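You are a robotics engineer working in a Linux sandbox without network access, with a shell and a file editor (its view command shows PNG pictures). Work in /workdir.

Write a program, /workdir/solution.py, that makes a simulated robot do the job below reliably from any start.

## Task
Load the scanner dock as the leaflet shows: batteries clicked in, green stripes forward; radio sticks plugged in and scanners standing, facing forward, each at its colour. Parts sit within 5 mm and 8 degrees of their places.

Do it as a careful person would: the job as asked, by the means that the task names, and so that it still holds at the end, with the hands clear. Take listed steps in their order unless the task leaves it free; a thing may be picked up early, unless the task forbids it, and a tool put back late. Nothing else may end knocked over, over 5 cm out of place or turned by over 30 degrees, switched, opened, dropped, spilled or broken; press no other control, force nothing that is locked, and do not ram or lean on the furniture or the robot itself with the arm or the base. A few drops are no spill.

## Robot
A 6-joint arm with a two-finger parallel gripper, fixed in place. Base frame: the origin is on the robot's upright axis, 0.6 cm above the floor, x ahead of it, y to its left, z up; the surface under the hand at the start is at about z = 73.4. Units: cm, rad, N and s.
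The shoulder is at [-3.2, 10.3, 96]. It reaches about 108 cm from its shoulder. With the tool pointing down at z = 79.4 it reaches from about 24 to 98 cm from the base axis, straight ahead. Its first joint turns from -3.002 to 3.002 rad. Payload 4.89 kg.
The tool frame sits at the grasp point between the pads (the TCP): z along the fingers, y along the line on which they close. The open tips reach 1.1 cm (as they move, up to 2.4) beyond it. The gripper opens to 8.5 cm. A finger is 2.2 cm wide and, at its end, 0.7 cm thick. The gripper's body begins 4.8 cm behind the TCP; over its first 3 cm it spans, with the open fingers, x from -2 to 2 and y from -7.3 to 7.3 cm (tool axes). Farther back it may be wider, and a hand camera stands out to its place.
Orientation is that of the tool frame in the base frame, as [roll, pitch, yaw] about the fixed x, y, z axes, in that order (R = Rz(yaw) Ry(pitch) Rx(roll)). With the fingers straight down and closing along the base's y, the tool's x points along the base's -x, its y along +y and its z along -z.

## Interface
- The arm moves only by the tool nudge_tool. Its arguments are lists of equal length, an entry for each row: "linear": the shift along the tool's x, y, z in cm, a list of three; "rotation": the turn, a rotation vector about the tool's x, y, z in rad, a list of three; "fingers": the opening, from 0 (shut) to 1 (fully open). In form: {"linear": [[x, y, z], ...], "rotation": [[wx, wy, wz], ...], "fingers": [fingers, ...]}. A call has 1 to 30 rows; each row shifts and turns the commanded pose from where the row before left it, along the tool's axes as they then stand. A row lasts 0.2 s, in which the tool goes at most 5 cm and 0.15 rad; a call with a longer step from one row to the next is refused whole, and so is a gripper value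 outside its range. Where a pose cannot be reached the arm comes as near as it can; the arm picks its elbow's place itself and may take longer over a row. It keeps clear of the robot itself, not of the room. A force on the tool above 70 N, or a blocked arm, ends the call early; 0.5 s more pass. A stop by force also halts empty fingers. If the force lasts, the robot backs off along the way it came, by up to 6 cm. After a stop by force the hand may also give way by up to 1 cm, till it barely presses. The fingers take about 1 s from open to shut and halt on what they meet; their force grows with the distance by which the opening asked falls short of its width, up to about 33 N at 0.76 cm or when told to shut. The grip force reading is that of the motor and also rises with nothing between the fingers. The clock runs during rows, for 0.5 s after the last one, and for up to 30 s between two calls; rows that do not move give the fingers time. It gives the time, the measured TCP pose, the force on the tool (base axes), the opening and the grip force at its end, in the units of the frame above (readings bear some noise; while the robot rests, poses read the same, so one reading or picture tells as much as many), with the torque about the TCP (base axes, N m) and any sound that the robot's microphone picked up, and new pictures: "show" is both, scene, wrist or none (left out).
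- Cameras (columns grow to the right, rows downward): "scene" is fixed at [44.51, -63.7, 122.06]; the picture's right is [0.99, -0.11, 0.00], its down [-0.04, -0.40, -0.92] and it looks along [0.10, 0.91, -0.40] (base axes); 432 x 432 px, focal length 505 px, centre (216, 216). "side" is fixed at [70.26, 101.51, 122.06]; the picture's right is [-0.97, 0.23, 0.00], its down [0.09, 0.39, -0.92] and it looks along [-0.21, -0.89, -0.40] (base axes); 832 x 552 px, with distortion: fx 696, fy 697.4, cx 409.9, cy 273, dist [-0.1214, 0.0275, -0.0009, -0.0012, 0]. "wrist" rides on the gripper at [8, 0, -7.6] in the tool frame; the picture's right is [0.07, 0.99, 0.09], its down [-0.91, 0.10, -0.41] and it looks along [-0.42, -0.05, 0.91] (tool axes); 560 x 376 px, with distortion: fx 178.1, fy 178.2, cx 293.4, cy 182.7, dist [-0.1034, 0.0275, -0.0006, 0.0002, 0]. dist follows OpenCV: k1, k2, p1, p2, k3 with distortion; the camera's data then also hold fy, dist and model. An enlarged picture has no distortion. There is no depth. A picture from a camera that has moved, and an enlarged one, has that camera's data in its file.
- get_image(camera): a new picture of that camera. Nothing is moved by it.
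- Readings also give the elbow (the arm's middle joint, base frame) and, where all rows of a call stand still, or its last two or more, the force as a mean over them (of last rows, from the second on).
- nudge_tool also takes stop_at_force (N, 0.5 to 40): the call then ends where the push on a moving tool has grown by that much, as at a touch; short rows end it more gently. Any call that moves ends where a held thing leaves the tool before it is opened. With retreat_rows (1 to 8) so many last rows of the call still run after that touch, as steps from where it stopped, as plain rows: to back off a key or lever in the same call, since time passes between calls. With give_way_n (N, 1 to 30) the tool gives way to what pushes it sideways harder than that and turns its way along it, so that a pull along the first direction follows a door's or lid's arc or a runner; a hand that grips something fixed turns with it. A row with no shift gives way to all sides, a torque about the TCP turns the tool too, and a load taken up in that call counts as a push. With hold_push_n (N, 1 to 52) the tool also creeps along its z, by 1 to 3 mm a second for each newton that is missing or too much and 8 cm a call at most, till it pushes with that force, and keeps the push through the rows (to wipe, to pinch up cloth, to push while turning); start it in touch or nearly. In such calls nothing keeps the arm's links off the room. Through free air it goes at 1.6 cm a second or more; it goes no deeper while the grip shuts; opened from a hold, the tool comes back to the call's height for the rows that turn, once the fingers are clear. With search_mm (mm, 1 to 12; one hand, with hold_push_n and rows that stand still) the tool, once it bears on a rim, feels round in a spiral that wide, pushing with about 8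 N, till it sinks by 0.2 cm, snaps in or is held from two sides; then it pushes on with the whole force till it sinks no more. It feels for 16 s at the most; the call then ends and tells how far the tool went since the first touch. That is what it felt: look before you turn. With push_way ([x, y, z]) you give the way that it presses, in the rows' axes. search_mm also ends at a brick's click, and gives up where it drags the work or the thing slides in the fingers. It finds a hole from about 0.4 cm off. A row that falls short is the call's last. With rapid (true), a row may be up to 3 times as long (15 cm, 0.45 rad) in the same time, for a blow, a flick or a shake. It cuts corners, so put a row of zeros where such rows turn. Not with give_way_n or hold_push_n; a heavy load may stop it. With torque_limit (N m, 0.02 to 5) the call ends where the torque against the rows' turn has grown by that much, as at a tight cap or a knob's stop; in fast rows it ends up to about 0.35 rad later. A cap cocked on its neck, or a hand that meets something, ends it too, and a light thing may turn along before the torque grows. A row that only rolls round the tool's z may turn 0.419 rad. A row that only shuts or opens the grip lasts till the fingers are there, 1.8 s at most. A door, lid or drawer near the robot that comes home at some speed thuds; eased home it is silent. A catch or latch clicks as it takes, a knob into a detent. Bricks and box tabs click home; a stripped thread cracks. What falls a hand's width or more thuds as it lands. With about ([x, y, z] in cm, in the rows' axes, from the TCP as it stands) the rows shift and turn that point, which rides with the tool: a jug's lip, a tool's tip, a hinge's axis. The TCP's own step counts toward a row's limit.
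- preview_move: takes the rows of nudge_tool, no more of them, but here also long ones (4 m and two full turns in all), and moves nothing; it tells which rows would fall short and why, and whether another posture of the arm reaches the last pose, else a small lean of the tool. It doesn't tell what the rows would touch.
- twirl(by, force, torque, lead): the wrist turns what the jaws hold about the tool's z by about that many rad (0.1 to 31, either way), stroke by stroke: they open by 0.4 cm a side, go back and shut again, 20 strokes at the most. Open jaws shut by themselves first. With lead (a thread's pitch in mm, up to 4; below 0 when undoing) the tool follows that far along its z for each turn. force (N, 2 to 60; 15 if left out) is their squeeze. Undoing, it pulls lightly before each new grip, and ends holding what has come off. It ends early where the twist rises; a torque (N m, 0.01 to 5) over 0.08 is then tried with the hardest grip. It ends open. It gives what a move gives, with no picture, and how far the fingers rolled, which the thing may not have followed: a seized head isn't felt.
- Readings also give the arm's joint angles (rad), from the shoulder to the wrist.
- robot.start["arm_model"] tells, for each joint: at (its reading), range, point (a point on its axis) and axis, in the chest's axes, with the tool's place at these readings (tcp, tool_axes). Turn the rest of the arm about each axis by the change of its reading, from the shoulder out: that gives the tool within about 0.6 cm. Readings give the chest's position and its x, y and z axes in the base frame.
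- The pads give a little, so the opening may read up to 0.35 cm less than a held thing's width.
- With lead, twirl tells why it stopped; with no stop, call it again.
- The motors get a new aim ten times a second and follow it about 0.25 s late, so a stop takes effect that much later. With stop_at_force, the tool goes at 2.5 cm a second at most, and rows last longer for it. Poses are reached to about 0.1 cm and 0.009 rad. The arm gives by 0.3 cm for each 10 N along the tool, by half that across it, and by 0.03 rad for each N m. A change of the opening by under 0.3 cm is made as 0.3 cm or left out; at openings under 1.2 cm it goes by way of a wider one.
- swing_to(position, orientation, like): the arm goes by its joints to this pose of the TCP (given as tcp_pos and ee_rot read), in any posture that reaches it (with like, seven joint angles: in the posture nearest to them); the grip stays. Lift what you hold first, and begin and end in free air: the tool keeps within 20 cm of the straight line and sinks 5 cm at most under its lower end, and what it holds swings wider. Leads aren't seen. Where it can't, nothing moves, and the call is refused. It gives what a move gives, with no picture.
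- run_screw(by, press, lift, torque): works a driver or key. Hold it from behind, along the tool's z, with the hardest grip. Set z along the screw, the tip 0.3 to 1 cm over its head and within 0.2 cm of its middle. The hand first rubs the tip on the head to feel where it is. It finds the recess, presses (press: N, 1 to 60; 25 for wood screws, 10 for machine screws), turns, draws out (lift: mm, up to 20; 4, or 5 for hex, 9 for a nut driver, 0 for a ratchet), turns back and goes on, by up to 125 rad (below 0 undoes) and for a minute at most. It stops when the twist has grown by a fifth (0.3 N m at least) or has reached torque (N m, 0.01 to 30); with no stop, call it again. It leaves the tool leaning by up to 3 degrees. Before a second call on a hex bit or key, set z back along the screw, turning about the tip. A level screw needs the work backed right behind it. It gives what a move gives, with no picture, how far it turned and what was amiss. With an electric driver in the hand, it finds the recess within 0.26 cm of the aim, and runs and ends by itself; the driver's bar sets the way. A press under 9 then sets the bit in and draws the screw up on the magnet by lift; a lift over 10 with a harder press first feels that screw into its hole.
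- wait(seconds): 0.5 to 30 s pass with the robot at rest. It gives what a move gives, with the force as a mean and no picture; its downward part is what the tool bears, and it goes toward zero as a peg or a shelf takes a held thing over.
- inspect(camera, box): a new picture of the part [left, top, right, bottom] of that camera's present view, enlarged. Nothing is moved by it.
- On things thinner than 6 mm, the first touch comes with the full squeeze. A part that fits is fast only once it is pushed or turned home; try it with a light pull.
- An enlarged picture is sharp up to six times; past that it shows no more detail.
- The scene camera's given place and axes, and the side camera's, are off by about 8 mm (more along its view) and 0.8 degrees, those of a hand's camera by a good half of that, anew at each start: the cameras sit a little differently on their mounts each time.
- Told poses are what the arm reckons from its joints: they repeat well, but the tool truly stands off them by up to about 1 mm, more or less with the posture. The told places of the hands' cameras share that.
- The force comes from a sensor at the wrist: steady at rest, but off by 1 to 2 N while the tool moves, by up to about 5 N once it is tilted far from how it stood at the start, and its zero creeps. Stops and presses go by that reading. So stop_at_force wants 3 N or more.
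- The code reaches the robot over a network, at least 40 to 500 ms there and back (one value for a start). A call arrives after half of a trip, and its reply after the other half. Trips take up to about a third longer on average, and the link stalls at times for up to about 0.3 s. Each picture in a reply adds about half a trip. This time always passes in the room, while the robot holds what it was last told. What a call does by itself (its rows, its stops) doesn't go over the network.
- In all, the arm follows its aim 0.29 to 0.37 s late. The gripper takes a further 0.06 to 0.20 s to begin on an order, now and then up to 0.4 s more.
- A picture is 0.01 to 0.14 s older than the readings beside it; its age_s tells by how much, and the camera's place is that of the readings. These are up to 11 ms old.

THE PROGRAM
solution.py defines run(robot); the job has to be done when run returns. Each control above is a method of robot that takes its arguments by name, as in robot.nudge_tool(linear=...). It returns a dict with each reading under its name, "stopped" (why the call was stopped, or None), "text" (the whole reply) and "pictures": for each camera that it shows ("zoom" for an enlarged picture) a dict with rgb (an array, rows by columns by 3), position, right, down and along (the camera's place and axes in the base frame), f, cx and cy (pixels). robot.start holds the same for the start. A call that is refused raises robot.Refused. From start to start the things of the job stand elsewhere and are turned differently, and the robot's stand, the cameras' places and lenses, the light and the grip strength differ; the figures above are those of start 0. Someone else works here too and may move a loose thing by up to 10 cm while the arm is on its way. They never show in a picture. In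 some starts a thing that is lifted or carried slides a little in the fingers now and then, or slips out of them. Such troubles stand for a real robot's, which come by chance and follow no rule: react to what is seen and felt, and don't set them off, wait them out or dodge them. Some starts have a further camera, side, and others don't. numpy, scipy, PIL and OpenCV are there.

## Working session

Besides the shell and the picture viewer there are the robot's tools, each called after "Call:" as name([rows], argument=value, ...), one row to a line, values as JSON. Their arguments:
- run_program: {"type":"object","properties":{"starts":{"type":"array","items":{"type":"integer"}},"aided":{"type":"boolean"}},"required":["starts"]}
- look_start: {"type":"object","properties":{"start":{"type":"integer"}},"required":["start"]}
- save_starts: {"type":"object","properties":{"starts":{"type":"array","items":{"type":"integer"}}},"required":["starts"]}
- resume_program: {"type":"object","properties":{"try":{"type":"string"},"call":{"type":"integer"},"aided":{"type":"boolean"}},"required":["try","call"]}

Start 0 reads:
t: 0.0
tcp_pos: [37.38, 45.95, 104.2]
ee_rot: [3.141, 0.0, 3.141]
ft_force: [0.0, 0.0, 0.0]
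wrist_torque: [0.0, 0.0, 0.0]
width: 8.53
grip_force: 0.1
joint angles: [0.728, 0.141, 0.0, 1.679, 1.82, 1.571, 0.728]
elbow: [10.0, 4.52, 138.1]
chest position: [-0.01, -0.0, 96.02]
chest axes: [[1.0, 0.0002, 0.0], [-0.0002, 1.0, 0.0], [0.0, 0.0, 1.0]]
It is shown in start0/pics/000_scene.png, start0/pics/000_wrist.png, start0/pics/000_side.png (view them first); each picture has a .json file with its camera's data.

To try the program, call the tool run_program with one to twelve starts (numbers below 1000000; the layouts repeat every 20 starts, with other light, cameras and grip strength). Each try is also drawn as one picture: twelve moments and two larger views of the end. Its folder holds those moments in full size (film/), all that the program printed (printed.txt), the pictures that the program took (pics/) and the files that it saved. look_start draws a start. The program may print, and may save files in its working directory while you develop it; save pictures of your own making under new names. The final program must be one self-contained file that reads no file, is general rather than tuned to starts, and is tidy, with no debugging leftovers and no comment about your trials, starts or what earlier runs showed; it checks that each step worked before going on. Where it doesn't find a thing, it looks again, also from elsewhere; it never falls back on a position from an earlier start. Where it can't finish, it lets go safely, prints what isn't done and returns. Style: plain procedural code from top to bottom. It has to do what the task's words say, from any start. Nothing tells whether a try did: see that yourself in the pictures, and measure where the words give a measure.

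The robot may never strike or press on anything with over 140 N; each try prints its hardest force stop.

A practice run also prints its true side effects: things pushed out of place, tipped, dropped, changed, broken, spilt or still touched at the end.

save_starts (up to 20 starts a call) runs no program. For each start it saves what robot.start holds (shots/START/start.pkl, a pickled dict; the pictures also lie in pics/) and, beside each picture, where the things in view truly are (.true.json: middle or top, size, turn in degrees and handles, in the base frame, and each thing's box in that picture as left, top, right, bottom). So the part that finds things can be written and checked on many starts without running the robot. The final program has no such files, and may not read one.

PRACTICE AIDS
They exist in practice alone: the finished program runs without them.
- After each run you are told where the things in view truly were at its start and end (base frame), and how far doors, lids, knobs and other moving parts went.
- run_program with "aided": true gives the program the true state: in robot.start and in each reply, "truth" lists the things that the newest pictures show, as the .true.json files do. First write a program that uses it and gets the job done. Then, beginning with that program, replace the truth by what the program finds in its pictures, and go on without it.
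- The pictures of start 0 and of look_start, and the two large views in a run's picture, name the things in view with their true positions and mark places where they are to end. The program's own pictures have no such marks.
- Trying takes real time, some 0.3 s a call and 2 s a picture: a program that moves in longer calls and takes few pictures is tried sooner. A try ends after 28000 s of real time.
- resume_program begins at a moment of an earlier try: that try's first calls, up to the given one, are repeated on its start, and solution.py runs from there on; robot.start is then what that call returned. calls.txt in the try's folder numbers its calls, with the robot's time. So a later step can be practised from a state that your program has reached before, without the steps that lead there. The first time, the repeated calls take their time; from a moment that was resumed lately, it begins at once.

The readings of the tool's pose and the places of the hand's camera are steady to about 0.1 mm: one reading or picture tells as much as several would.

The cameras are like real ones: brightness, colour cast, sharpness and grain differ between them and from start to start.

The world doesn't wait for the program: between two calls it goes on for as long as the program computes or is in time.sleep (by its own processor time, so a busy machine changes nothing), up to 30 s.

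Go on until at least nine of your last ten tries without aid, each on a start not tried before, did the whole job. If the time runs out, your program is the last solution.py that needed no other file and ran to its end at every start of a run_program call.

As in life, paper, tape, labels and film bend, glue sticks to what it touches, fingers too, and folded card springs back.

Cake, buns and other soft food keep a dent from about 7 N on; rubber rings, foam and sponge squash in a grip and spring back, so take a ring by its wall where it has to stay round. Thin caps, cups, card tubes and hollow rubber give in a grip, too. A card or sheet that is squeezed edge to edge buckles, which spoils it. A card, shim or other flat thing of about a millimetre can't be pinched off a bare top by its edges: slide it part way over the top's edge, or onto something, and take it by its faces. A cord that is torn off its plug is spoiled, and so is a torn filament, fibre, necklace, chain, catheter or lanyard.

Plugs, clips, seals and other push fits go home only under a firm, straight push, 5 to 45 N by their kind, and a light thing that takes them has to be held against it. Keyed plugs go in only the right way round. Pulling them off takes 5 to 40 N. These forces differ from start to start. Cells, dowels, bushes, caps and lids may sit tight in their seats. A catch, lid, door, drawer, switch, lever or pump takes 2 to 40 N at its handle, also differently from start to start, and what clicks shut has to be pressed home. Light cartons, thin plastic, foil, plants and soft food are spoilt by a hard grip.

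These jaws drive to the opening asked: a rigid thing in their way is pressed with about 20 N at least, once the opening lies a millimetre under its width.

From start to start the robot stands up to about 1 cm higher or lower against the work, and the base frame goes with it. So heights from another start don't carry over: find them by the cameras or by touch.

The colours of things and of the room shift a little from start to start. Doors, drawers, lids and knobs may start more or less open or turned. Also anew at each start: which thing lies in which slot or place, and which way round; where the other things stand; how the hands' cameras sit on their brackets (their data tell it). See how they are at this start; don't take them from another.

```bash
cd /workdir; ls -laR . | head -50; cat start0/pics/*.json; nproc; python3 -c "import cv2, scipy, numpy; print(cv2.__version__, scipy.__version__, numpy.__version__)"
```

```text
.:
total 16
drwxr-xr-x  4 agent agent 4096 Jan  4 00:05 .
drwxr-xr-x 22 root  root  4096 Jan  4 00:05 ..
drwxr-xr-x  2 agent agent 4096 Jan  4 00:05 pics
drwxr-xr-x  3 agent agent 4096 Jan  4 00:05 start0

./pics:
total 8
drwxr-xr-x 2 agent agent 4096 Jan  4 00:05 .
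drwxr-xr-x 4 agent agent 4096 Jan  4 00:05 ..

./start0:
total 12
drwxr-xr-x 3 agent agent 4096 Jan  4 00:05 .
drwxr-xr-x 4 agent agent 4096 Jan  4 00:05 ..
drwxr-xr-x 2 agent agent 4096 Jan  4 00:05 pics

./start0/pics:
total 1240
drwxr-xr-x 2 agent agent   4096 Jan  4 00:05 .
drwxr-xr-x 3 agent agent   4096 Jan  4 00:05 ..
-rw-r--r-- 1 agent agent    196 Jan  1  1970 000_scene.json
-rw-r--r-- 1 agent agent 304508 Jan  1  1970 000_scene.png
-rw-r--r-- 1 agent agent    274 Jan  1  1970 000_side.json
-rw-r--r-- 1 agent agent 641693 Jan  1  1970 000_side.png
-rw-r--r-- 1 agent agent    274 Jan  1  1970 000_wrist.json
-rw-r--r-- 1 agent agent 297494 Jan  1  1970 000_wrist.png
{"position": [44.51, -63.7, 122.06], "right": [0.9938, -0.1114, 0.0], "down": [-0.0446, -0.3982, -0.9162], "along": [0.1021, 0.9105, -0.4007], "f": 505.2, "cx": 216.0, "cy": 216.0, "age_s": 0.023}{"position": [70.26, 101.51, 122.06], "right": [-0.9739, 0.227, 0.0], "down": [0.091, 0.3903, -0.9162], "along": [-0.208, -0.8923, -0.4007], "f": 696.0, "cx": 409.9, "cy": 273.0, "fy": 697.4, "dist": [-0.1214, 0.0275, -0.0009, -0.0012, 0], "model": "radial", "age_s": 0.026}{"position": [29.37, 45.96, 111.7], "right": [-0.0745, 0.9935, -0.0858], "down": [0.9054, 0.1034, 0.4117], "along": [0.418, -0.047, -0.9072], "f": 178.1, "cx": 293.4, "cy": 182.7, "fy": 178.2, "dist": [-0.1034, 0.0275, -0.0006, 0.0002, 0], "model": "radial", "age_s": 0.029}2
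4.12.0 1.16.1 2.3.5
```

View /workdir/start0/pics/000_scene.png

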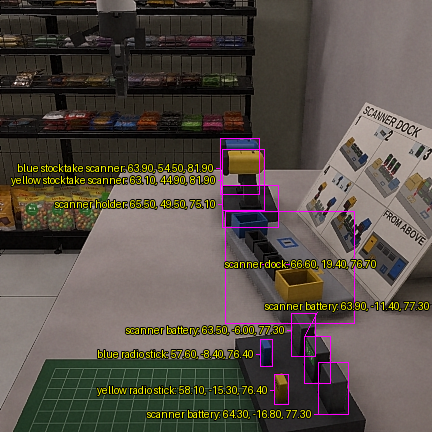

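View /workdir/start0/pics/000_wrist.png

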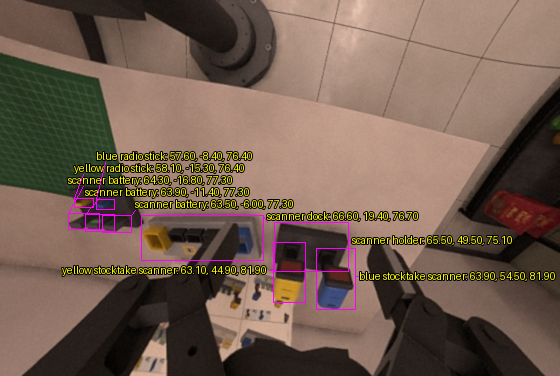

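View /workdir/start0/pics/000_side.png

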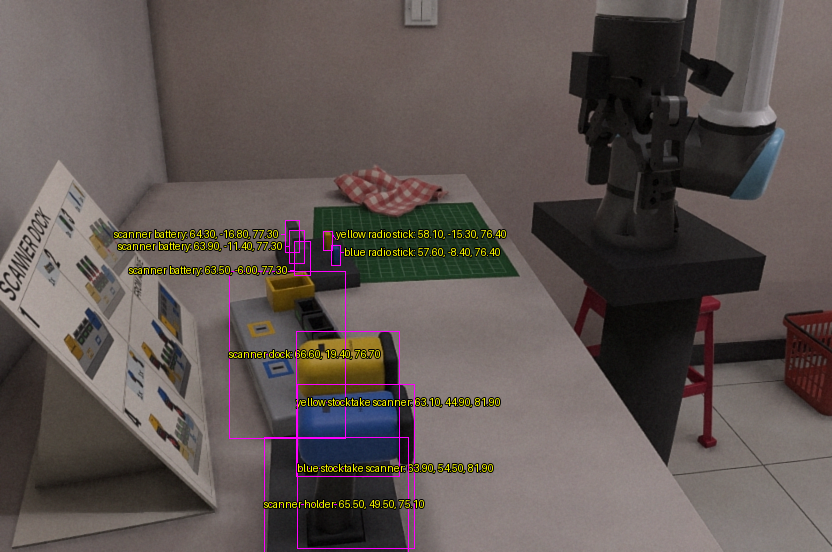

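Call:
save_starts(starts=[0,1,2,3,4,5,6,7,8,9,10,11,12,13,14,15,16,17,18,19])

```text
shots/0: start.pkl, pics/000_scene.true.json, pics/000_wrist.true.json, pics/000_side.true.json
shots/1: start.pkl, pics/000_scene.true.json, pics/000_wrist.true.json, pics/000_side.true.json
shots/2: start.pkl, pics/000_scene.true.json, pics/000_wrist.true.json, pics/000_side.true.json
shots/3: start.pkl, pics/000_scene.true.json, pics/000_wrist.true.json, pics/000_side.true.json
shots/4: start.pkl, pics/000_scene.true.json, pics/000_wrist.true.json, pics/000_side.true.json
shots/5: start.pkl, pics/000_scene.true.json, pics/000_wrist.true.json, pics/000_side.true.json
shots/6: start.pkl, pics/000_scene.true.json, pics/000_wrist.true.json, pics/000_side.true.json
shots/7: start.pkl, pics/000_scene.true.json, pics/000_wrist.true.json, pics/000_side.true.json
shots/8: start.pkl, pics/000_scene.true.json, pics/000_wrist.true.json, pics/000_side.true.json
shots/9: start.pkl, pics/000_scene.true.json, pics/000_wrist.true.json, pics/000_side.true.json
shots/10: start.pkl, pics/000_scene.true.json, pics/000_wrist.true.json, pics/000_side.true.json
shots/11: start.pkl, pics/000_scene.true.json, pics/000_wrist.true.json, pics/000_side.true.json
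shots/12: start.pkl, pics/000_scene.true.json, pics/000_wrist.true.json, pics/000_side.true.json
shots/13: start.pkl, pics/000_scene.true.json, pics/000_wrist.true.json, pics/000_side.true.json
shots/14: start.pkl, pics/000_scene.true.json, pics/000_wrist.true.json, pics/000_side.true.json
shots/15: start.pkl, pics/000_scene.true.json, pics/000_wrist.true.json, pics/000_side.true.json
shots/16: start.pkl, pics/000_scene.true.json, pics/000_wrist.true.json, pics/000_side.true.json
shots/17: start.pkl, pics/000_scene.true.json, pics/000_wrist.true.json, pics/000_side.true.json
shots/18: start.pkl, pics/000_scene.true.json, pics/000_wrist.true.json, pics/000_side.true.json
shots/19: start.pkl, pics/000_scene.true.json, pics/000_wrist.true.json, pics/000_side.true.json
```

```bash
cd /workdir; ls -R shots/0; cat shots/0/pics/000_wrist.true.json; echo; python3 -c "
import pickle
d=pickle.load(open('shots/0/start.pkl','rb'))
for k,v in d.items():
    if k=='pictures':
        for c,p in v.items(): print(c,{a:(b if a!='rgb' else b.shape) for a,b in p.items()})
    else: print(k,v)
"
```

```text
shots/0:
pics
start.pkl

shots/0/pics:
000_scene.json
000_scene.png
000_scene.true.json
000_side.json
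000_side.png
000_side.true.json
000_wrist.json
000_wrist.png
000_wrist.true.json
{"time_s": 0.0, "things": [{"name": "scanner dock", "centre": [66.6, 19.4, 76.7], "size": [32.0, 13.2, 6.6], "yaw": 99.0, "tilt": 0, "foot_top_z": [73.4, 80.0], "box": [141, 215, 263, 260]}, {"name": "yellow stocktake scanner", "centre": [63.1, 44.9, 81.9], "size": [5.6, 9.3, 15.9], "yaw": -94.0, "tilt": 0, "foot_top_z": [74.0, 89.9], "box": [273, 242, 305, 302]}, {"name": "blue stocktake scanner", "centre": [63.9, 54.5, 81.9], "size": [5.6, 9.3, 15.9], "yaw": -94.0, "tilt": 0, "foot_top_z": [74.0, 89.9], "box": [316, 248, 355, 309]}, {"name": "scanner battery", "centre": [63.5, -6.0, 77.3], "size": [3.6, 2.0, 6.6], "yaw": 94.0, "tilt": 0, "foot_top_z": [74.0, 80.6], "box": [102, 215, 131, 232]}, {"name": "scanner battery", "centre": [63.9, -11.4, 77.3], "size": [3.6, 2.0, 6.6], "yaw": -86.0, "tilt": 0, "foot_top_z": [74.0, 80.6], "box": [85, 214, 114, 231]}, {"name": "scanner battery", "centre": [64.3, -16.8, 77.3], "size": [3.6, 2.0, 6.6], "yaw": 94.0, "tilt": 0, "foot_top_z": [74.0, 80.6], "box": [68, 213, 99, 229]}, {"name": "yellow radio stick", "centre": [58.1, -15.3, 76.4], "size": [2.0, 1.1, 4.9], "yaw": 94.0, "tilt": 0, "foot_top_z": [74.0, 78.9], "box": [74, 198, 93, 207]}, {"name": "blue radio stick", "centre": [57.6, -8.4, 76.4], "size": [2.0, 1.1, 4.9], "yaw": 94.0, "tilt": 0, "foot_top_z": [74.0, 78.9], "box": [96, 199, 114, 209]}, {"name": "scanner holder", "centre": [65.5, 49.5, 75.1], "size": [18.0, 12.0, 3.4], "yaw": -94.0, "tilt": 0, "foot_top_z": [73.4, 76.8], "box": [274, 222, 348, 271]}]}
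stopped None
text t: 0.0
tcp_pos: [37.38, 45.95, 104.2]
ee_rot: [3.141, 0.0, 3.141]
ft_force: [0.0, 0.0, 0.0]
wrist_torque: [0.0, 0.0, 0.0]
width: 8.53
grip_force: 0.1
joint angles: [0.728, 0.141, 0.0, 1.679, 1.82, 1.571, 0.728]
elbow: [10.0, 4.52, 138.1]
chest position: [-0.01, -0.0, 96.02]
chest axes: [[1.0, 0.0002, 0.0], [-0.0002, 1.0, 0.0], [0.0, 0.0, 1.0]]
t 0.0
tcp_pos [37.38, 45.95, 104.2]
ee_rot [3.141, 0.0, 3.141]
ft_force [0.0, 0.0, 0.0]
wrist_torque [0.0, 0.0, 0.0]
width 8.53
grip_force 0.1
joint angles [0.728, 0.141, 0.0, 1.679, 1.82, 1.571, 0.728]
elbow [10.0, 4.52, 138.1]
chest position [-0.01, -0.0, 96.02]
chest axes [[1.0, 0.0002, 0.0], [-0.0002, 1.0, 0.0], [0.0, 0.0, 1.0]]
scene {'position': array([ 44.51, -63.7 , 122.06]), 'right': array([ 0.9938, -0.1114,  0.    ]), 'down': array([-0.0446, -0.3982, -0.9162]), 'along': array([ 0.1021,  0.9105, -0.4007]), 'f': 505.2, 'cx': 216.0, 'cy': 216.0, 'age_s': 0.023, 'rgb': (432, 432, 3)}
wrist {'position': array([ 29.37,  45.96, 111.7 ]), 'right': array([-0.0745,  0.9935, -0.0858]), 'down': array([0.9054, 0.1034, 0.4117]), 'along': array([ 0.418 , -0.047 , -0.9072]), 'f': 178.1, 'cx': 293.4, 'cy': 182.7, 'fy': 178.2, 'dist': array([-0.1034,  0.0275, -0.0006,  0.0002,  0.    ]), 'model': 'radial', 'age_s': 0.029, 'rgb': (376, 560, 3)}
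side {'position': array([ 70.26, 101.51, 122.06]), 'right': array([-0.9739,  0.227 ,  0.    ]), 'down': array([ 0.091 ,  0.3903, -0.9162]), 'along': array([-0.208 , -0.8923, -0.4007]), 'f': 696.0, 'cx': 409.9, 'cy': 273.0, 'fy': 697.4, 'dist': array([-0.1214,  0.0275, -0.0009, -0.0012,  0.    ]), 'model': 'radial', 'age_s': 0.026, 'rgb': (552, 832, 3)}
arm_model {'at': [0.72815, 0.1419, 0.0, 1.67848, 1.82038, 1.57062, 0.7285], 'range': [[-2.96706, 2.96706], [-1.65806, 1.95477], [0.0, 0.0], [0.03491, 2.86234], [-1.15192, 4.76475], [-2.96706, 2.96706], [-3.05433, 3.05433]], 'point': [[6.0, 0.0, 0.0], [-3.18, 10.3, 0.0], [-3.18, 10.3, 0.0], [10.02, 4.52, 42.07], [38.37, 29.8, 32.39], [29.92, 39.28, 32.39], [37.38, 45.94, 22.39]], 'axis': [[0.0, 0.0, 1.0], [-0.6655, 0.7464, 0.0], [0.0, 0.0, 0.0], [-0.6655, 0.7464, 0.0], [0.6655, -0.7464, 0.0], [-0.7464, -0.6655, -0.0001], [0.0, 0.0002, -1.0]], 'slides': [False, False, False, False, False, False, False], 'tcp': [37.38, 45.94, 8.19], 'tool_axes': [[-1.0, 0.0003, 0.0], [0.0003, 1.0, 0.0002], [0.0, 0.0002, -1.0]]}
```

```bash
cd /workdir; python3 -c "
import pickle,json
for s in range(20):
    d=pickle.load(open(f'shots/{s}/start.pkl','rb'))
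    print(s,d['tcp_pos'],d['ee_rot'],list(d['pictures']), d['pictures']['wrist']['f'],d['pictures']['wrist']['rgb'].shape, d['pictures']['scene']['position'])
    seen={}
    for c in ['scene','wrist','side']:
        try: t=json.load(open(f'shots/{s}/pics/000_{c}.true.json'))
        except: continue
        for o in (t if isinstance(t,list) else t['things']):
            o=dict(o); o.pop('box',None)
            seen[json.dumps(o)]=1
    for k in sorted(seen): print('   ',k)
" | head -120
```

```text
0 [37.38, 45.95, 104.2] [3.141, 0.0, 3.141] ['scene', 'wrist', 'side'] 178.1 (376, 560, 3) [ 44.51 -63.7  122.06]
    {"name": "blue radio stick", "centre": [57.6, -8.4, 76.4], "size": [2.0, 1.1, 4.9], "yaw": 94.0, "tilt": 0, "foot_top_z": [74.0, 78.9]}
    {"name": "blue stocktake scanner", "centre": [63.9, 54.5, 81.9], "size": [5.6, 9.3, 15.9], "yaw": -94.0, "tilt": 0, "foot_top_z": [74.0, 89.9]}
    {"name": "scanner battery", "centre": [63.5, -6.0, 77.3], "size": [3.6, 2.0, 6.6], "yaw": 94.0, "tilt": 0, "foot_top_z": [74.0, 80.6]}
    {"name": "scanner battery", "centre": [63.9, -11.4, 77.3], "size": [3.6, 2.0, 6.6], "yaw": -86.0, "tilt": 0, "foot_top_z": [74.0, 80.6]}
    {"name": "scanner battery", "centre": [64.3, -16.8, 77.3], "size": [3.6, 2.0, 6.6], "yaw": 94.0, "tilt": 0, "foot_top_z": [74.0, 80.6]}
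    {"name": "scanner dock", "centre": [66.6, 19.4, 76.7], "size": [32.0, 13.2, 6.6], "yaw": 99.0, "tilt": 0, "foot_top_z": [73.4, 80.0]}
    {"name": "scanner holder", "centre": [65.5, 49.5, 75.1], "size": [18.0, 12.0, 3.4], "yaw": -94.0, "tilt": 0, "foot_top_z": [73.4, 76.8]}
    {"name": "yellow radio stick", "centre": [58.1, -15.3, 76.4], "size": [2.0, 1.1, 4.9], "yaw": 94.0, "tilt": 0, "foot_top_z": [74.0, 78.9]}
    {"name": "yellow stocktake scanner", "centre": [63.1, 44.9, 81.9], "size": [5.6, 9.3, 15.9], "yaw": -94.0, "tilt": 0, "foot_top_z": [74.0, 89.9]}
1 [33.32, -54.55, 103.93] [3.141, 0.0, -3.141] ['scene', 'wrist', 'side'] 154.1 (376, 560, 3) [ 99.57  34.13 126.06]
    {"name": "battery holder", "centre": [40.1, -53.9, 75.1], "size": [18.0, 12.0, 2.6], "yaw": -160.0, "tilt": 0, "foot_top_z": [73.8, 76.4]}
    {"name": "blue radio stick", "centre": [42.4, -49.9, 76.8], "size": [2.0, 1.1, 4.9], "yaw": 20.0, "tilt": 0, "foot_top_z": [74.4, 79.3]}
    {"name": "blue stocktake scanner", "centre": [80.0, -20.8, 82.3], "size": [5.6, 9.3, 15.9], "yaw": -126.0, "tilt": 0, "foot_top_z": [74.4, 90.3]}
    {"name": "scanner battery", "centre": [36.1, -58.5, 77.7], "size": [3.6, 2.0, 6.6], "yaw": 20.0, "tilt": 0, "foot_top_z": [74.4, 81.0]}
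    {"name": "scanner battery", "centre": [41.2, -56.7, 77.7], "size": [3.6, 2.0, 6.6], "yaw": -160.0, "tilt": 0, "foot_top_z": [74.4, 81.0]}
    {"name": "scanner battery", "centre": [46.2, -54.9, 77.7], "size": [3.6, 2.0, 6.6], "yaw": 20.0, "tilt": 0, "foot_top_z": [74.4, 81.0]}
    {"name": "scanner dock", "centre": [59.7, -32.8, 77.1], "size": [32.0, 13.2, 6.6], "yaw": 143.0, "tilt": 0, "foot_top_z": [73.8, 80.4]}
    {"name": "yellow radio stick", "centre": [35.8, -52.2, 76.8], "size": [2.0, 1.1, 4.9], "yaw": 22.0, "tilt": 0, "foot_top_z": [74.4, 79.3]}
    {"name": "yellow stocktake scanner", "centre": [85.7, -13.1, 82.3], "size": [5.6, 9.3, 15.9], "yaw": -126.0, "tilt": 0, "foot_top_z": [74.4, 90.3]}
2 [22.69, -50.06, 107.53] [3.142, 0.0, 3.141] ['scene', 'wrist', 'side'] 151.2 (376, 560, 3) [-14.77 -70.14 118.84]
    {"name": "battery holder", "centre": [51.2, -49.4, 75.4], "size": [18.0, 12.0, 2.6], "yaw": -116.0, "tilt": 0, "foot_top_z": [74.1, 76.7]}
    {"name": "blue radio stick", "centre": [47.0, -51.2, 77.1], "size": [2.0, 1.1, 4.9], "yaw": -116.0, "tilt": 0, "foot_top_z": [74.7, 79.6]}
    {"name": "blue stocktake scanner", "centre": [83.7, -8.1, 82.6], "size": [5.6, 9.3, 15.9], "yaw": -119.0, "tilt": 0, "foot_top_z": [74.7, 90.6]}
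    {"name": "duster", "centre": [10.1, -71.0, 76.1], "corners": [[19.2, -59.0, 74.6], [-2.2, -61.5, 74.6], [11.7, -82.0, 74.9], [16.0, -81.4, 77.2]], "top_z": 80.3, "own_corners": [[7.6, -71.9, 74.4], [13.0, -82.6, 74.4], [19.2, -59.0, 74.6], [-2.2, -61.5, 74.6]], "lies_open": 0.37}
    {"name": "scanner battery", "centre": [51.6, -55.6, 78.0], "size": [3.6, 2.0, 6.6], "yaw": 64.0, "tilt": 0, "foot_top_z": [74.7, 81.3]}
    {"name": "scanner battery", "centre": [53.9, -50.7, 78.0], "size": [3.6, 2.0, 6.6], "yaw": -116.0, "tilt": 0, "foot_top_z": [74.7, 81.3]}
    {"name": "scanner battery", "centre": [56.3, -45.8, 78.0], "size": [3.6, 2.0, 6.6], "yaw": 64.0, "tilt": 0, "foot_top_z": [74.7, 81.3]}
    {"name": "scanner dock", "centre": [71.4, -26.6, 77.4], "size": [32.0, 13.2, 6.6], "yaw": -124.0, "tilt": 0, "foot_top_z": [74.1, 80.7]}
    {"name": "yellow radio stick", "centre": [50.1, -44.9, 77.1], "size": [2.0, 1.1, 4.9], "yaw": -113.0, "tilt": 0, "foot_top_z": [74.7, 79.6]}
    {"name": "yellow stocktake scanner", "centre": [88.4, 0.3, 82.6], "size": [5.6, 9.3, 15.9], "yaw": -119.0, "tilt": 0, "foot_top_z": [74.7, 90.6]}
3 [55.42, -15.13, 103.29] [-3.141, 0.0, 3.14] ['scene', 'wrist', 'side'] 157.7 (376, 560, 3) [ 32.37 -61.95 122.71]
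    {"name": "battery holder", "centre": [69.2, -17.8, 75.7], "size": [18.0, 12.0, 2.6], "yaw": -83.0, "tilt": 0, "foot_top_z": [74.4, 77.0]}
    {"name": "blue radio stick", "centre": [65.8, -14.7, 77.4], "size": [2.0, 1.1, 4.9], "yaw": 97.0, "tilt": 0, "foot_top_z": [75.0, 79.9]}
    {"name": "blue stocktake scanner", "centre": [73.5, 48.1, 82.9], "size": [5.6, 9.3, 15.9], "yaw": -97.0, "tilt": 0, "foot_top_z": [75.0, 90.9]}
    {"name": "scanner battery", "centre": [71.5, -12.1, 78.3], "size": [3.6, 2.0, 6.6], "yaw": 101.0, "tilt": 0, "foot_top_z": [75.0, 81.6]}
    {"name": "scanner battery", "centre": [72.2, -17.4, 78.3], "size": [3.6, 2.0, 6.6], "yaw": -83.0, "tilt": 0, "foot_top_z": [75.0, 81.6]}
    {"name": "scanner battery", "centre": [72.9, -22.8, 78.3], "size": [3.6, 2.0, 6.6], "yaw": 97.0, "tilt": 0, "foot_top_z": [75.0, 81.6]}
    {"name": "scanner dock", "centre": [69.3, 12.9, 77.7], "size": [32.0, 13.2, 6.6], "yaw": -78.0, "tilt": 0, "foot_top_z": [74.4, 81.0]}
    {"name": "yellow radio stick", "centre": [66.7, -21.7, 77.4], "size": [2.0, 1.1, 4.9], "yaw": 97.0, "tilt": 0, "foot_top_z": [75.0, 79.9]}
    {"name": "yellow stocktake scanner", "centre": [72.3, 38.6, 82.9], "size": [5.6, 9.3, 15.9], "yaw": -97.0, "tilt": 0, "foot_top_z": [75.0, 90.9]}
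4 [63.24, 2.85, 107.24] [3.141, 0.0, -3.141] ['scene', 'wrist', 'side'] 180.7 (376, 560, 3) [ 91.07  50.61 130.39]
    {"name": "blue radio stick", "centre": [43.4, -52.8, 77.9], "size": [2.0, 1.1, 4.9], "yaw": 43.0, "tilt": 0, "foot_top_z": [75.4, 80.3]}
    {"name": "blue stocktake scanner", "centre": [89.8, -1.7, 83.4], "size": [5.6, 9.3, 15.9], "yaw": -92.0, "tilt": 0, "foot_top_z": [75.4, 91.3]}
    {"name": "scanner battery", "centre": [46.0, -58.5, 78.7], "size": [3.6, 2.0, 6.6], "yaw": 42.0, "tilt": 0, "foot_top_z": [75.4, 82.0]}
    {"name": "scanner battery", "centre": [50.0, -54.9, 78.7], "size": [3.6, 2.0, 6.6], "yaw": -138.0, "tilt": 0, "foot_top_z": [75.4, 82.0]}
    {"name": "scanner battery", "centre": [54.0, -51.3, 78.7], "size": [3.6, 2.0, 6.6], "yaw": 42.0, "tilt": 0, "foot_top_z": [75.4, 82.0]}
    {"name": "scanner dock", "centre": [70.2, -30.0, 78.1], "size": [32.0, 13.2, 6.6], "yaw": -140.0, "tilt": 0, "foot_top_z": [74.8, 81.4]}
    {"name": "scanner holder", "centre": [91.6, -6.5, 76.5], "size": [18.0, 12.0, 3.4], "yaw": -92.0, "tilt": 0, "foot_top_z": [74.8, 78.2]}
    {"name": "yellow radio stick", "centre": [48.6, -48.1, 77.9], "size": [2.0, 1.1, 4.9], "yaw": 43.0, "tilt": 0, "foot_top_z": [75.4, 80.3]}
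    {"name": "yellow stocktake scanner", "centre": [89.4, -11.3, 83.4], "size": [5.6, 9.3, 15.9], "yaw": -92.0, "tilt": 0, "foot_top_z": [75.4, 91.3]}
5 [50.07, -7.3, 106.57] [-3.14, 0.0, -3.14] ['scene', 'wrist', 'side'] 142.8 (376, 560, 3) [ 25.36 -45.56 117.35]
    {"name": "battery holder", "centre": [61.9, 7.6, 75.1], "size": [18.0, 12.0, 2.6], "yaw": -85.0, "tilt": 0, "foot_top_z": [73.8, 76.4]}
    {"name": "blue radio stick", "centre": [58.6, 10.8, 76.9], "size": [2.0, 1.1, 4.9], "yaw": 95.0, "tilt": 0, "foot_top_z": [74.4, 79.3]}
    {"name": "blue stocktake scanner", "centre": [60.3, 59.2, 82.4], "size": [5.6, 9.3, 15.9], "yaw": -89.0, "tilt": 0, "foot_top_z": [74.4, 90.3]}
    {"name": "duster", "centre": [48.3, -38.5, 75.8], "corners": [[46.0, -23.6, 74.4], [32.9, -40.6, 74.3], [57.3, -45.0, 74.7], [59.9, -41.4, 77.0]], "top_z": 80.1, "own_corners": [[47.2, -40.9, 74.1], [58.6, -44.5, 74.1], [46.0, -23.6, 74.4], [32.9, -40.6, 74.3]], "lies_open": 0.37}
    {"name": "scanner battery", "centre": [64.4, 13.3, 77.7], "size": [3.6, 2.0, 6.6], "yaw": 95.0, "tilt": 0, "foot_top_z": [74.4, 81.0]}
    {"name": "scanner battery", "centre": [64.9, 7.9, 77.7], "size": [3.6, 2.0, 6.6], "yaw": -82.0, "tilt": 0, "foot_top_z": [74.4, 81.0]}
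    {"name": "scanner battery", "centre": [65.4, 2.5, 77.7], "size": [3.6, 2.0, 6.6], "yaw": 95.0, "tilt": 0, "foot_top_z": [74.4, 81.0]}
    {"name": "scanner dock", "centre": [60.1, 35.7, 77.1], "size": [32.0, 13.2, 6.6], "yaw": -97.0, "tilt": 0, "foot_top_z": [73.8, 80.4]}
    {"name": "yellow radio stick", "centre": [59.2, 3.8, 76.9], "size": [2.0, 1.1, 4.9], "yaw": 100.0, "tilt": 0, "foot_top_z": [74.4, 79.3]}
    {"name": "yellow stocktake scanner", "centre": [60.1, 68.8, 82.4], "size": [5.6, 9.3, 15.9], "yaw": -89.0, "tilt": 0, "foot_top_z": [74.4, 90.3]}
6 [44.36, -45.46, 109.42] [-3.141, 0.0, 3.141] ['scene', 'wrist', 'side'] 179.2 (376, 560, 3) [-20.78 -52.38 115.82]
    {"name": "battery holder", "centre": [41.7, -59.9, 74.6], "size": [18.0, 12.0, 2.6], "yaw": -131.0, "tilt": 0, "foot_top_z": [73.3, 75.9]}
    {"name": "blue radio stick", "centre": [41.8, -55.2, 76.3], "size": [2.0, 1.1, 4.9], "yaw": 49.0, "tilt": 0, "foot_top_z": [73.9, 78.8]}
    {"name": "blue stocktake scanner", "centre": [88.1, -12.4, 81.8], "size": [5.6, 9.3, 15.9], "yaw": -114.0, "tilt": 0, "foot_top_z": [73.9, 89.8]}
    {"name": "scanner battery", "centre": [40.4, -65.9, 77.2], "size": [3.6, 2.0, 6.6], "yaw": 49.0, "tilt": 0, "foot_top_z": [73.9, 80.5]}
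    {"name": "scanner battery", "centre": [44.0, -61.8, 77.2], "size": [3.6, 2.0, 6.6], "yaw": -131.0, "tilt": 0, "foot_top_z": [73.9, 80.5]}
    {"name": "scanner battery", "centre": [47.5, -57.8, 77.2], "size": [3.6, 2.0, 6.6], "yaw": 49.0, "tilt": 0, "foot_top_z": [73.9, 80.5]}
    {"name": "scanner dock", "centre": [65.0, -35.5, 76.6], "size": [32.0, 13.2, 6.6], "yaw": 34.0, "tilt": 0, "foot_top_z": [73.3, 79.9]}
    {"name": "yellow radio stick", "centre": [37.2, -60.5, 76.3], "size": [2.0, 1.1, 4.9], "yaw": 49.0, "tilt": 0, "foot_top_z": [73.9, 78.8]}
    {"name": "yellow stocktake scanner", "centre": [84.2, -21.2, 81.8], "size": [5.6, 9.3, 15.9], "yaw": -114.0, "tilt": 0, "foot_top_z": [73.9, 89.8]}
7 [53.09, -23.79, 109.3] [-3.14, 0.0, -3.141] ['scene', 'wrist', 'side'] 224.3 (376, 560, 3) [-27.01 -50.52 112.96]
    {"name": "blue radio stick", "centre": [30.4, -55.6, 77.6], "size": [2.0, 1.1, 4.9], "yaw": -141.0, "tilt": 0, "foot_top_z": [75.2, 80.1]}
    {"name": "blue stocktake scanner", "centre": [81.4, -17.5, 83.1], "size": [5.6, 9.3, 15.9], "yaw": -157.0, "tilt": 0, "foot_top_z": [75.2, 91.1]}
    {"name": "scanner battery", "centre": [32.7, -61.4, 78.5], "size": [3.6, 2.0, 6.6], "yaw": 39.0, "tilt": 0, "foot_top_z": [75.2, 81.8]}
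    {"name": "scanner battery", "centre": [36.9, -58.0, 78.5], "size": [3.6, 2.0, 6.6], "yaw": -143.0, "tilt": 0, "foot_top_z": [75.2, 81.8]}
    {"name": "scanner battery", "centre": [41.1, -54.7, 78.5], "size": [3.6, 2.0, 6.6], "yaw": -144.0, "tilt": 0, "foot_top_z": [75.2, 81.8]}
    {"name": "scanner dock", "centre": [59.3, -35.8, 77.9], "size": [32.0, 13.2, 6.6], "yaw": -141.0, "tilt": 0, "foot_top_z": [74.6, 81.2]}
    {"name": "yellow radio stick", "centre": [35.9, -51.2, 77.6], "size": [2.0, 1.1, 4.9], "yaw": -141.0, "tilt": 0, "foot_top_z": [75.2, 80.1]}
    {"name": "yellow stocktake scanner", "centre": [90.3, -13.8, 83.1], "size": [5.6, 9.3, 15.9], "yaw": -157.0, "tilt": 0, "foot_top_z": [75.2, 91.1]}
8 [58.38, -20.51, 105.77] [3.141, 0.0, -3.141] ['scene', 'wrist', 'side'] 154.4 (376, 560, 3) [ 81.98  88.28 124.67]
    {"name": "blue radio stick", "centre": [48.0, -54.8, 76.1], "size": [2.0, 1.1, 4.9], "yaw": -147.0, "tilt": 0, "foot_top_z": [73.7, 78.6]}
    {"name": "blue stocktake scanner", "centre": [87.1, -9.4, 81.6], "size": [5.6, 9.3, 15.9], "yaw": -129.0, "tilt": 0, "foot_top_z": [73.7, 89.6]}
    {"name": "scanner battery", "centre": [50.1, -60.7, 77.0], "size": [3.6, 2.0, 6.6], "yaw": 36.0, "tilt": 0, "foot_top_z": [73.7, 80.3]}
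    {"name": "scanner battery", "centre": [54.4, -57.5, 77.0], "size": [3.6, 2.0, 6.6], "yaw": -143.0, "tilt": 0, "foot_top_z": [73.7, 80.3]}
    {"name": "scanner battery", "centre": [58.7, -54.3, 77.0], "size": [3.6, 2.0, 6.6], "yaw": 37.0, "tilt": 0, "foot_top_z": [73.7, 80.3]}
    {"name": "scanner dock", "centre": [72.7, -33.3, 76.4], "size": [32.0, 13.2, 6.6], "yaw": -126.0, "tilt": 0, "foot_top_z": [73.1, 79.7]}
    {"name": "yellow radio stick", "centre": [53.6, -50.6, 76.1], "size": [2.0, 1.1, 4.9], "yaw": 32.0, "tilt": 0, "foot_top_z": [73.7, 78.6]}
    {"name": "yellow stocktake scanner", "centre": [93.1, -1.9, 81.6], "size": [5.6, 9.3, 15.9], "yaw": -129.0, "tilt": 0, "foot_top_z": [73.7, 89.6]}
9 [59.54, -11.37, 104.83] [-3.141, 0.0, 3.141] ['scene', 'wrist', 'side'] 176.3 (376, 560, 3) [ 91.53  33.09 150.11]
    {"name": "blue radio stick", "centre": [53.6, -51.1, 76.3], "size": [2.0, 1.1, 4.9], "yaw": -121.0, "tilt": 0, "foot_top_z": [73.8, 78.7]}
    {"name": "blue stocktake scanner", "centre": [92.6, -12.3, 81.8], "size": [5.6, 9.3, 15.9], "yaw": -145.0, "tilt": 0, "foot_top_z": [73.8, 89.7]}
    {"name": "scanner battery", "centre": [53.5, -61.8, 77.1], "size": [3.6, 2.0, 6.6], "yaw": 56.0, "tilt": 0, "foot_top_z": [73.8, 80.4]}
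    {"name": "scanner battery", "centre": [56.6, -57.4, 77.1], "size": [3.6, 2.0, 6.6], "yaw": -124.0, "tilt": 0, "foot_top_z": [73.8, 80.4]}
    {"name": "scanner battery", "centre": [59.6, -52.9, 77.1], "size": [3.6, 2.0, 6.6], "yaw": 56.0, "tilt": 0, "foot_top_z": [73.8, 80.4]}
    {"name": "scanner dock", "centre": [76.1, -34.5, 76.5], "size": [32.0, 13.2, 6.6], "yaw": -125.0, "tilt": 0, "foot_top_z": [73.2, 79.8]}
    {"name": "yellow radio stick", "centre": [49.6, -56.9, 76.3], "size": [2.0, 1.1, 4.9], "yaw": 59.0, "tilt": 0, "foot_top_z": [73.8, 78.7]}
    {"name": "yellow stocktake scanner", "centre": [100.5, -6.7, 81.8], "size": [5.6, 9.3, 15.9], "yaw": -145.0, "tilt": 0, "foot_top_z": [73.8, 89.7]}
10 [35.41, 47.84, 107.06] [3.141, 0.0, 3.142] ['scene', 'wrist', 'side'] 174.6 (376, 560, 3) [ 32.75 -49.73 111.22]
    {"name": "blue radio stick", "centre": [57.2, -4.0, 76.5], "size": [2.0, 1.1, 4.9], "yaw": 105.0, "tilt": 0, "foot_top_z": [74.1, 79.0]}
    {"name": "blue stocktake scanner", "centre": [62.6, 59.7, 82.0], "size": [5.6, 9.3, 15.9], "yaw": -95.0, "tilt": 0, "foot_top_z": [74.1, 90.0]}
    {"name": "scanner battery", "centre": [61.5, 5.8, 77.4], "size": [3.6, 2.0, 6.6], "yaw": 100.0, "tilt": 0, "foot_top_z": [74.1, 80.7]}
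    {"name": "scanner battery", "centre": [62.5, 0.5, 77.4], "size": [3.6, 2.0, 6.6], "yaw": -80.0, "tilt": 0, "foot_top_z": [74.1, 80.7]}
    {"name": "scanner battery", "centre": [63.4, -4.8, 77.4], "size": [3.6, 2.0, 6.6], "yaw": -82.0, "tilt": 0, "foot_top_z": [74.1, 80.7]}
    {"name": "scanner dock", "centre": [62.7, 30.3, 76.8], "size": [32.0, 13.2, 6.6], "yaw": -107.0, "tilt": 0, "foot_top_z": [73.5, 80.1]}
    {"name": "yellow radio stick", "centre": [55.9, 2.8, 76.5], "size": [2.0, 1.1, 4.9], "yaw": -76.0, "tilt": 0, "foot_top_z": [74.1, 79.0]}
    {"name": "yellow stocktake scanner", "centre": [63.4, 69.3, 82.0], "size": [5.6, 9.3, 15.9], "yaw": -95.0, "tilt": 0, "foot_top_z": [74.1, 90.0]}
11 [35.02, -47.73, 111.43] [3.14, 0.0, -3.141] ['scene', 'wrist', 'side'] 244.1 (376, 560, 3) [ -9.89 -80.85 120.72]
    {"name": "battery holder", "centre": [40.4, -63.2, 74.7], "size": [18.0, 12.0, 2.6], "yaw": -126.0, "tilt": 0, "foot_top_z": [73.4, 76.0]}
    {"name": "blue radio stick", "centre": [40.0, -58.6, 76.5], "size": [2.0, 1.1, 4.9], "yaw": 54.0, "tilt": 0, "foot_top_z": [74.0, 78.9]}
    {"name": "blue stocktake scanner", "centre": [81.7, -27.3, 82.0], "size": [5.6, 9.3, 15.9], "yaw": -138.0, "tilt": 0, "foot_top_z": [74.0, 89.9]}
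    {"name": "scanner battery", "centre": [39.6, -69.4, 77.3], "size": [3.6, 2.0, 6.6], "yaw": 54.0, "tilt": 0, "foot_top_z": [74.0, 80.6]}
    {"name": "scanner battery", "centre": [42.8, -65.0, 77.3], "size": [3.6, 2.0, 6.6], "yaw": 56.0, "tilt": 0, "foot_top_z": [74.0, 80.6]}
    {"name": "scanner battery", "centre": [46.0, -60.7, 77.3], "size": [3.6, 2.0, 6.6], "yaw": 54.0, "tilt": 0, "foot_top_z": [74.0, 80.6]}
    {"name": "scanner dock", "centre": [65.2, -43.6, 76.7], "size": [32.0, 13.2, 6.6], "yaw": -123.0, "tilt": 0, "foot_top_z": [73.4, 80.0]}
    {"name": "yellow radio stick", "centre": [35.9, -64.3, 76.5], "size": [2.0, 1.1, 4.9], "yaw": 54.0, "tilt": 0, "foot_top_z": [74.0, 78.9]}
    {"name": "yellow stocktake scanner", "centre": [88.9, -21.0, 82.0], "size": [5.6, 9.3, 15.9], "yaw": -138.0, "tilt": 0, "foot_top_z": [74.0, 89.9]}
12 [58.07, 6.73, 100.74] [-3.142, -0.002, -3.14] ['scene', 'wrist', 'side'] 196.1 (376, 560, 3) [  7.22 -50.33 118.3 ]
    {"name": "battery holder", "centre": [60.7, -16.3, 74.3], "size": [18.0, 12.0, 2.6], "yaw": -89.0, "tilt": 0, "foot_top_z": [73.0, 75.6]}Exception ignored on flushing sys.stdout:
BrokenPipeError: [Errno 32] Broken pipe
```

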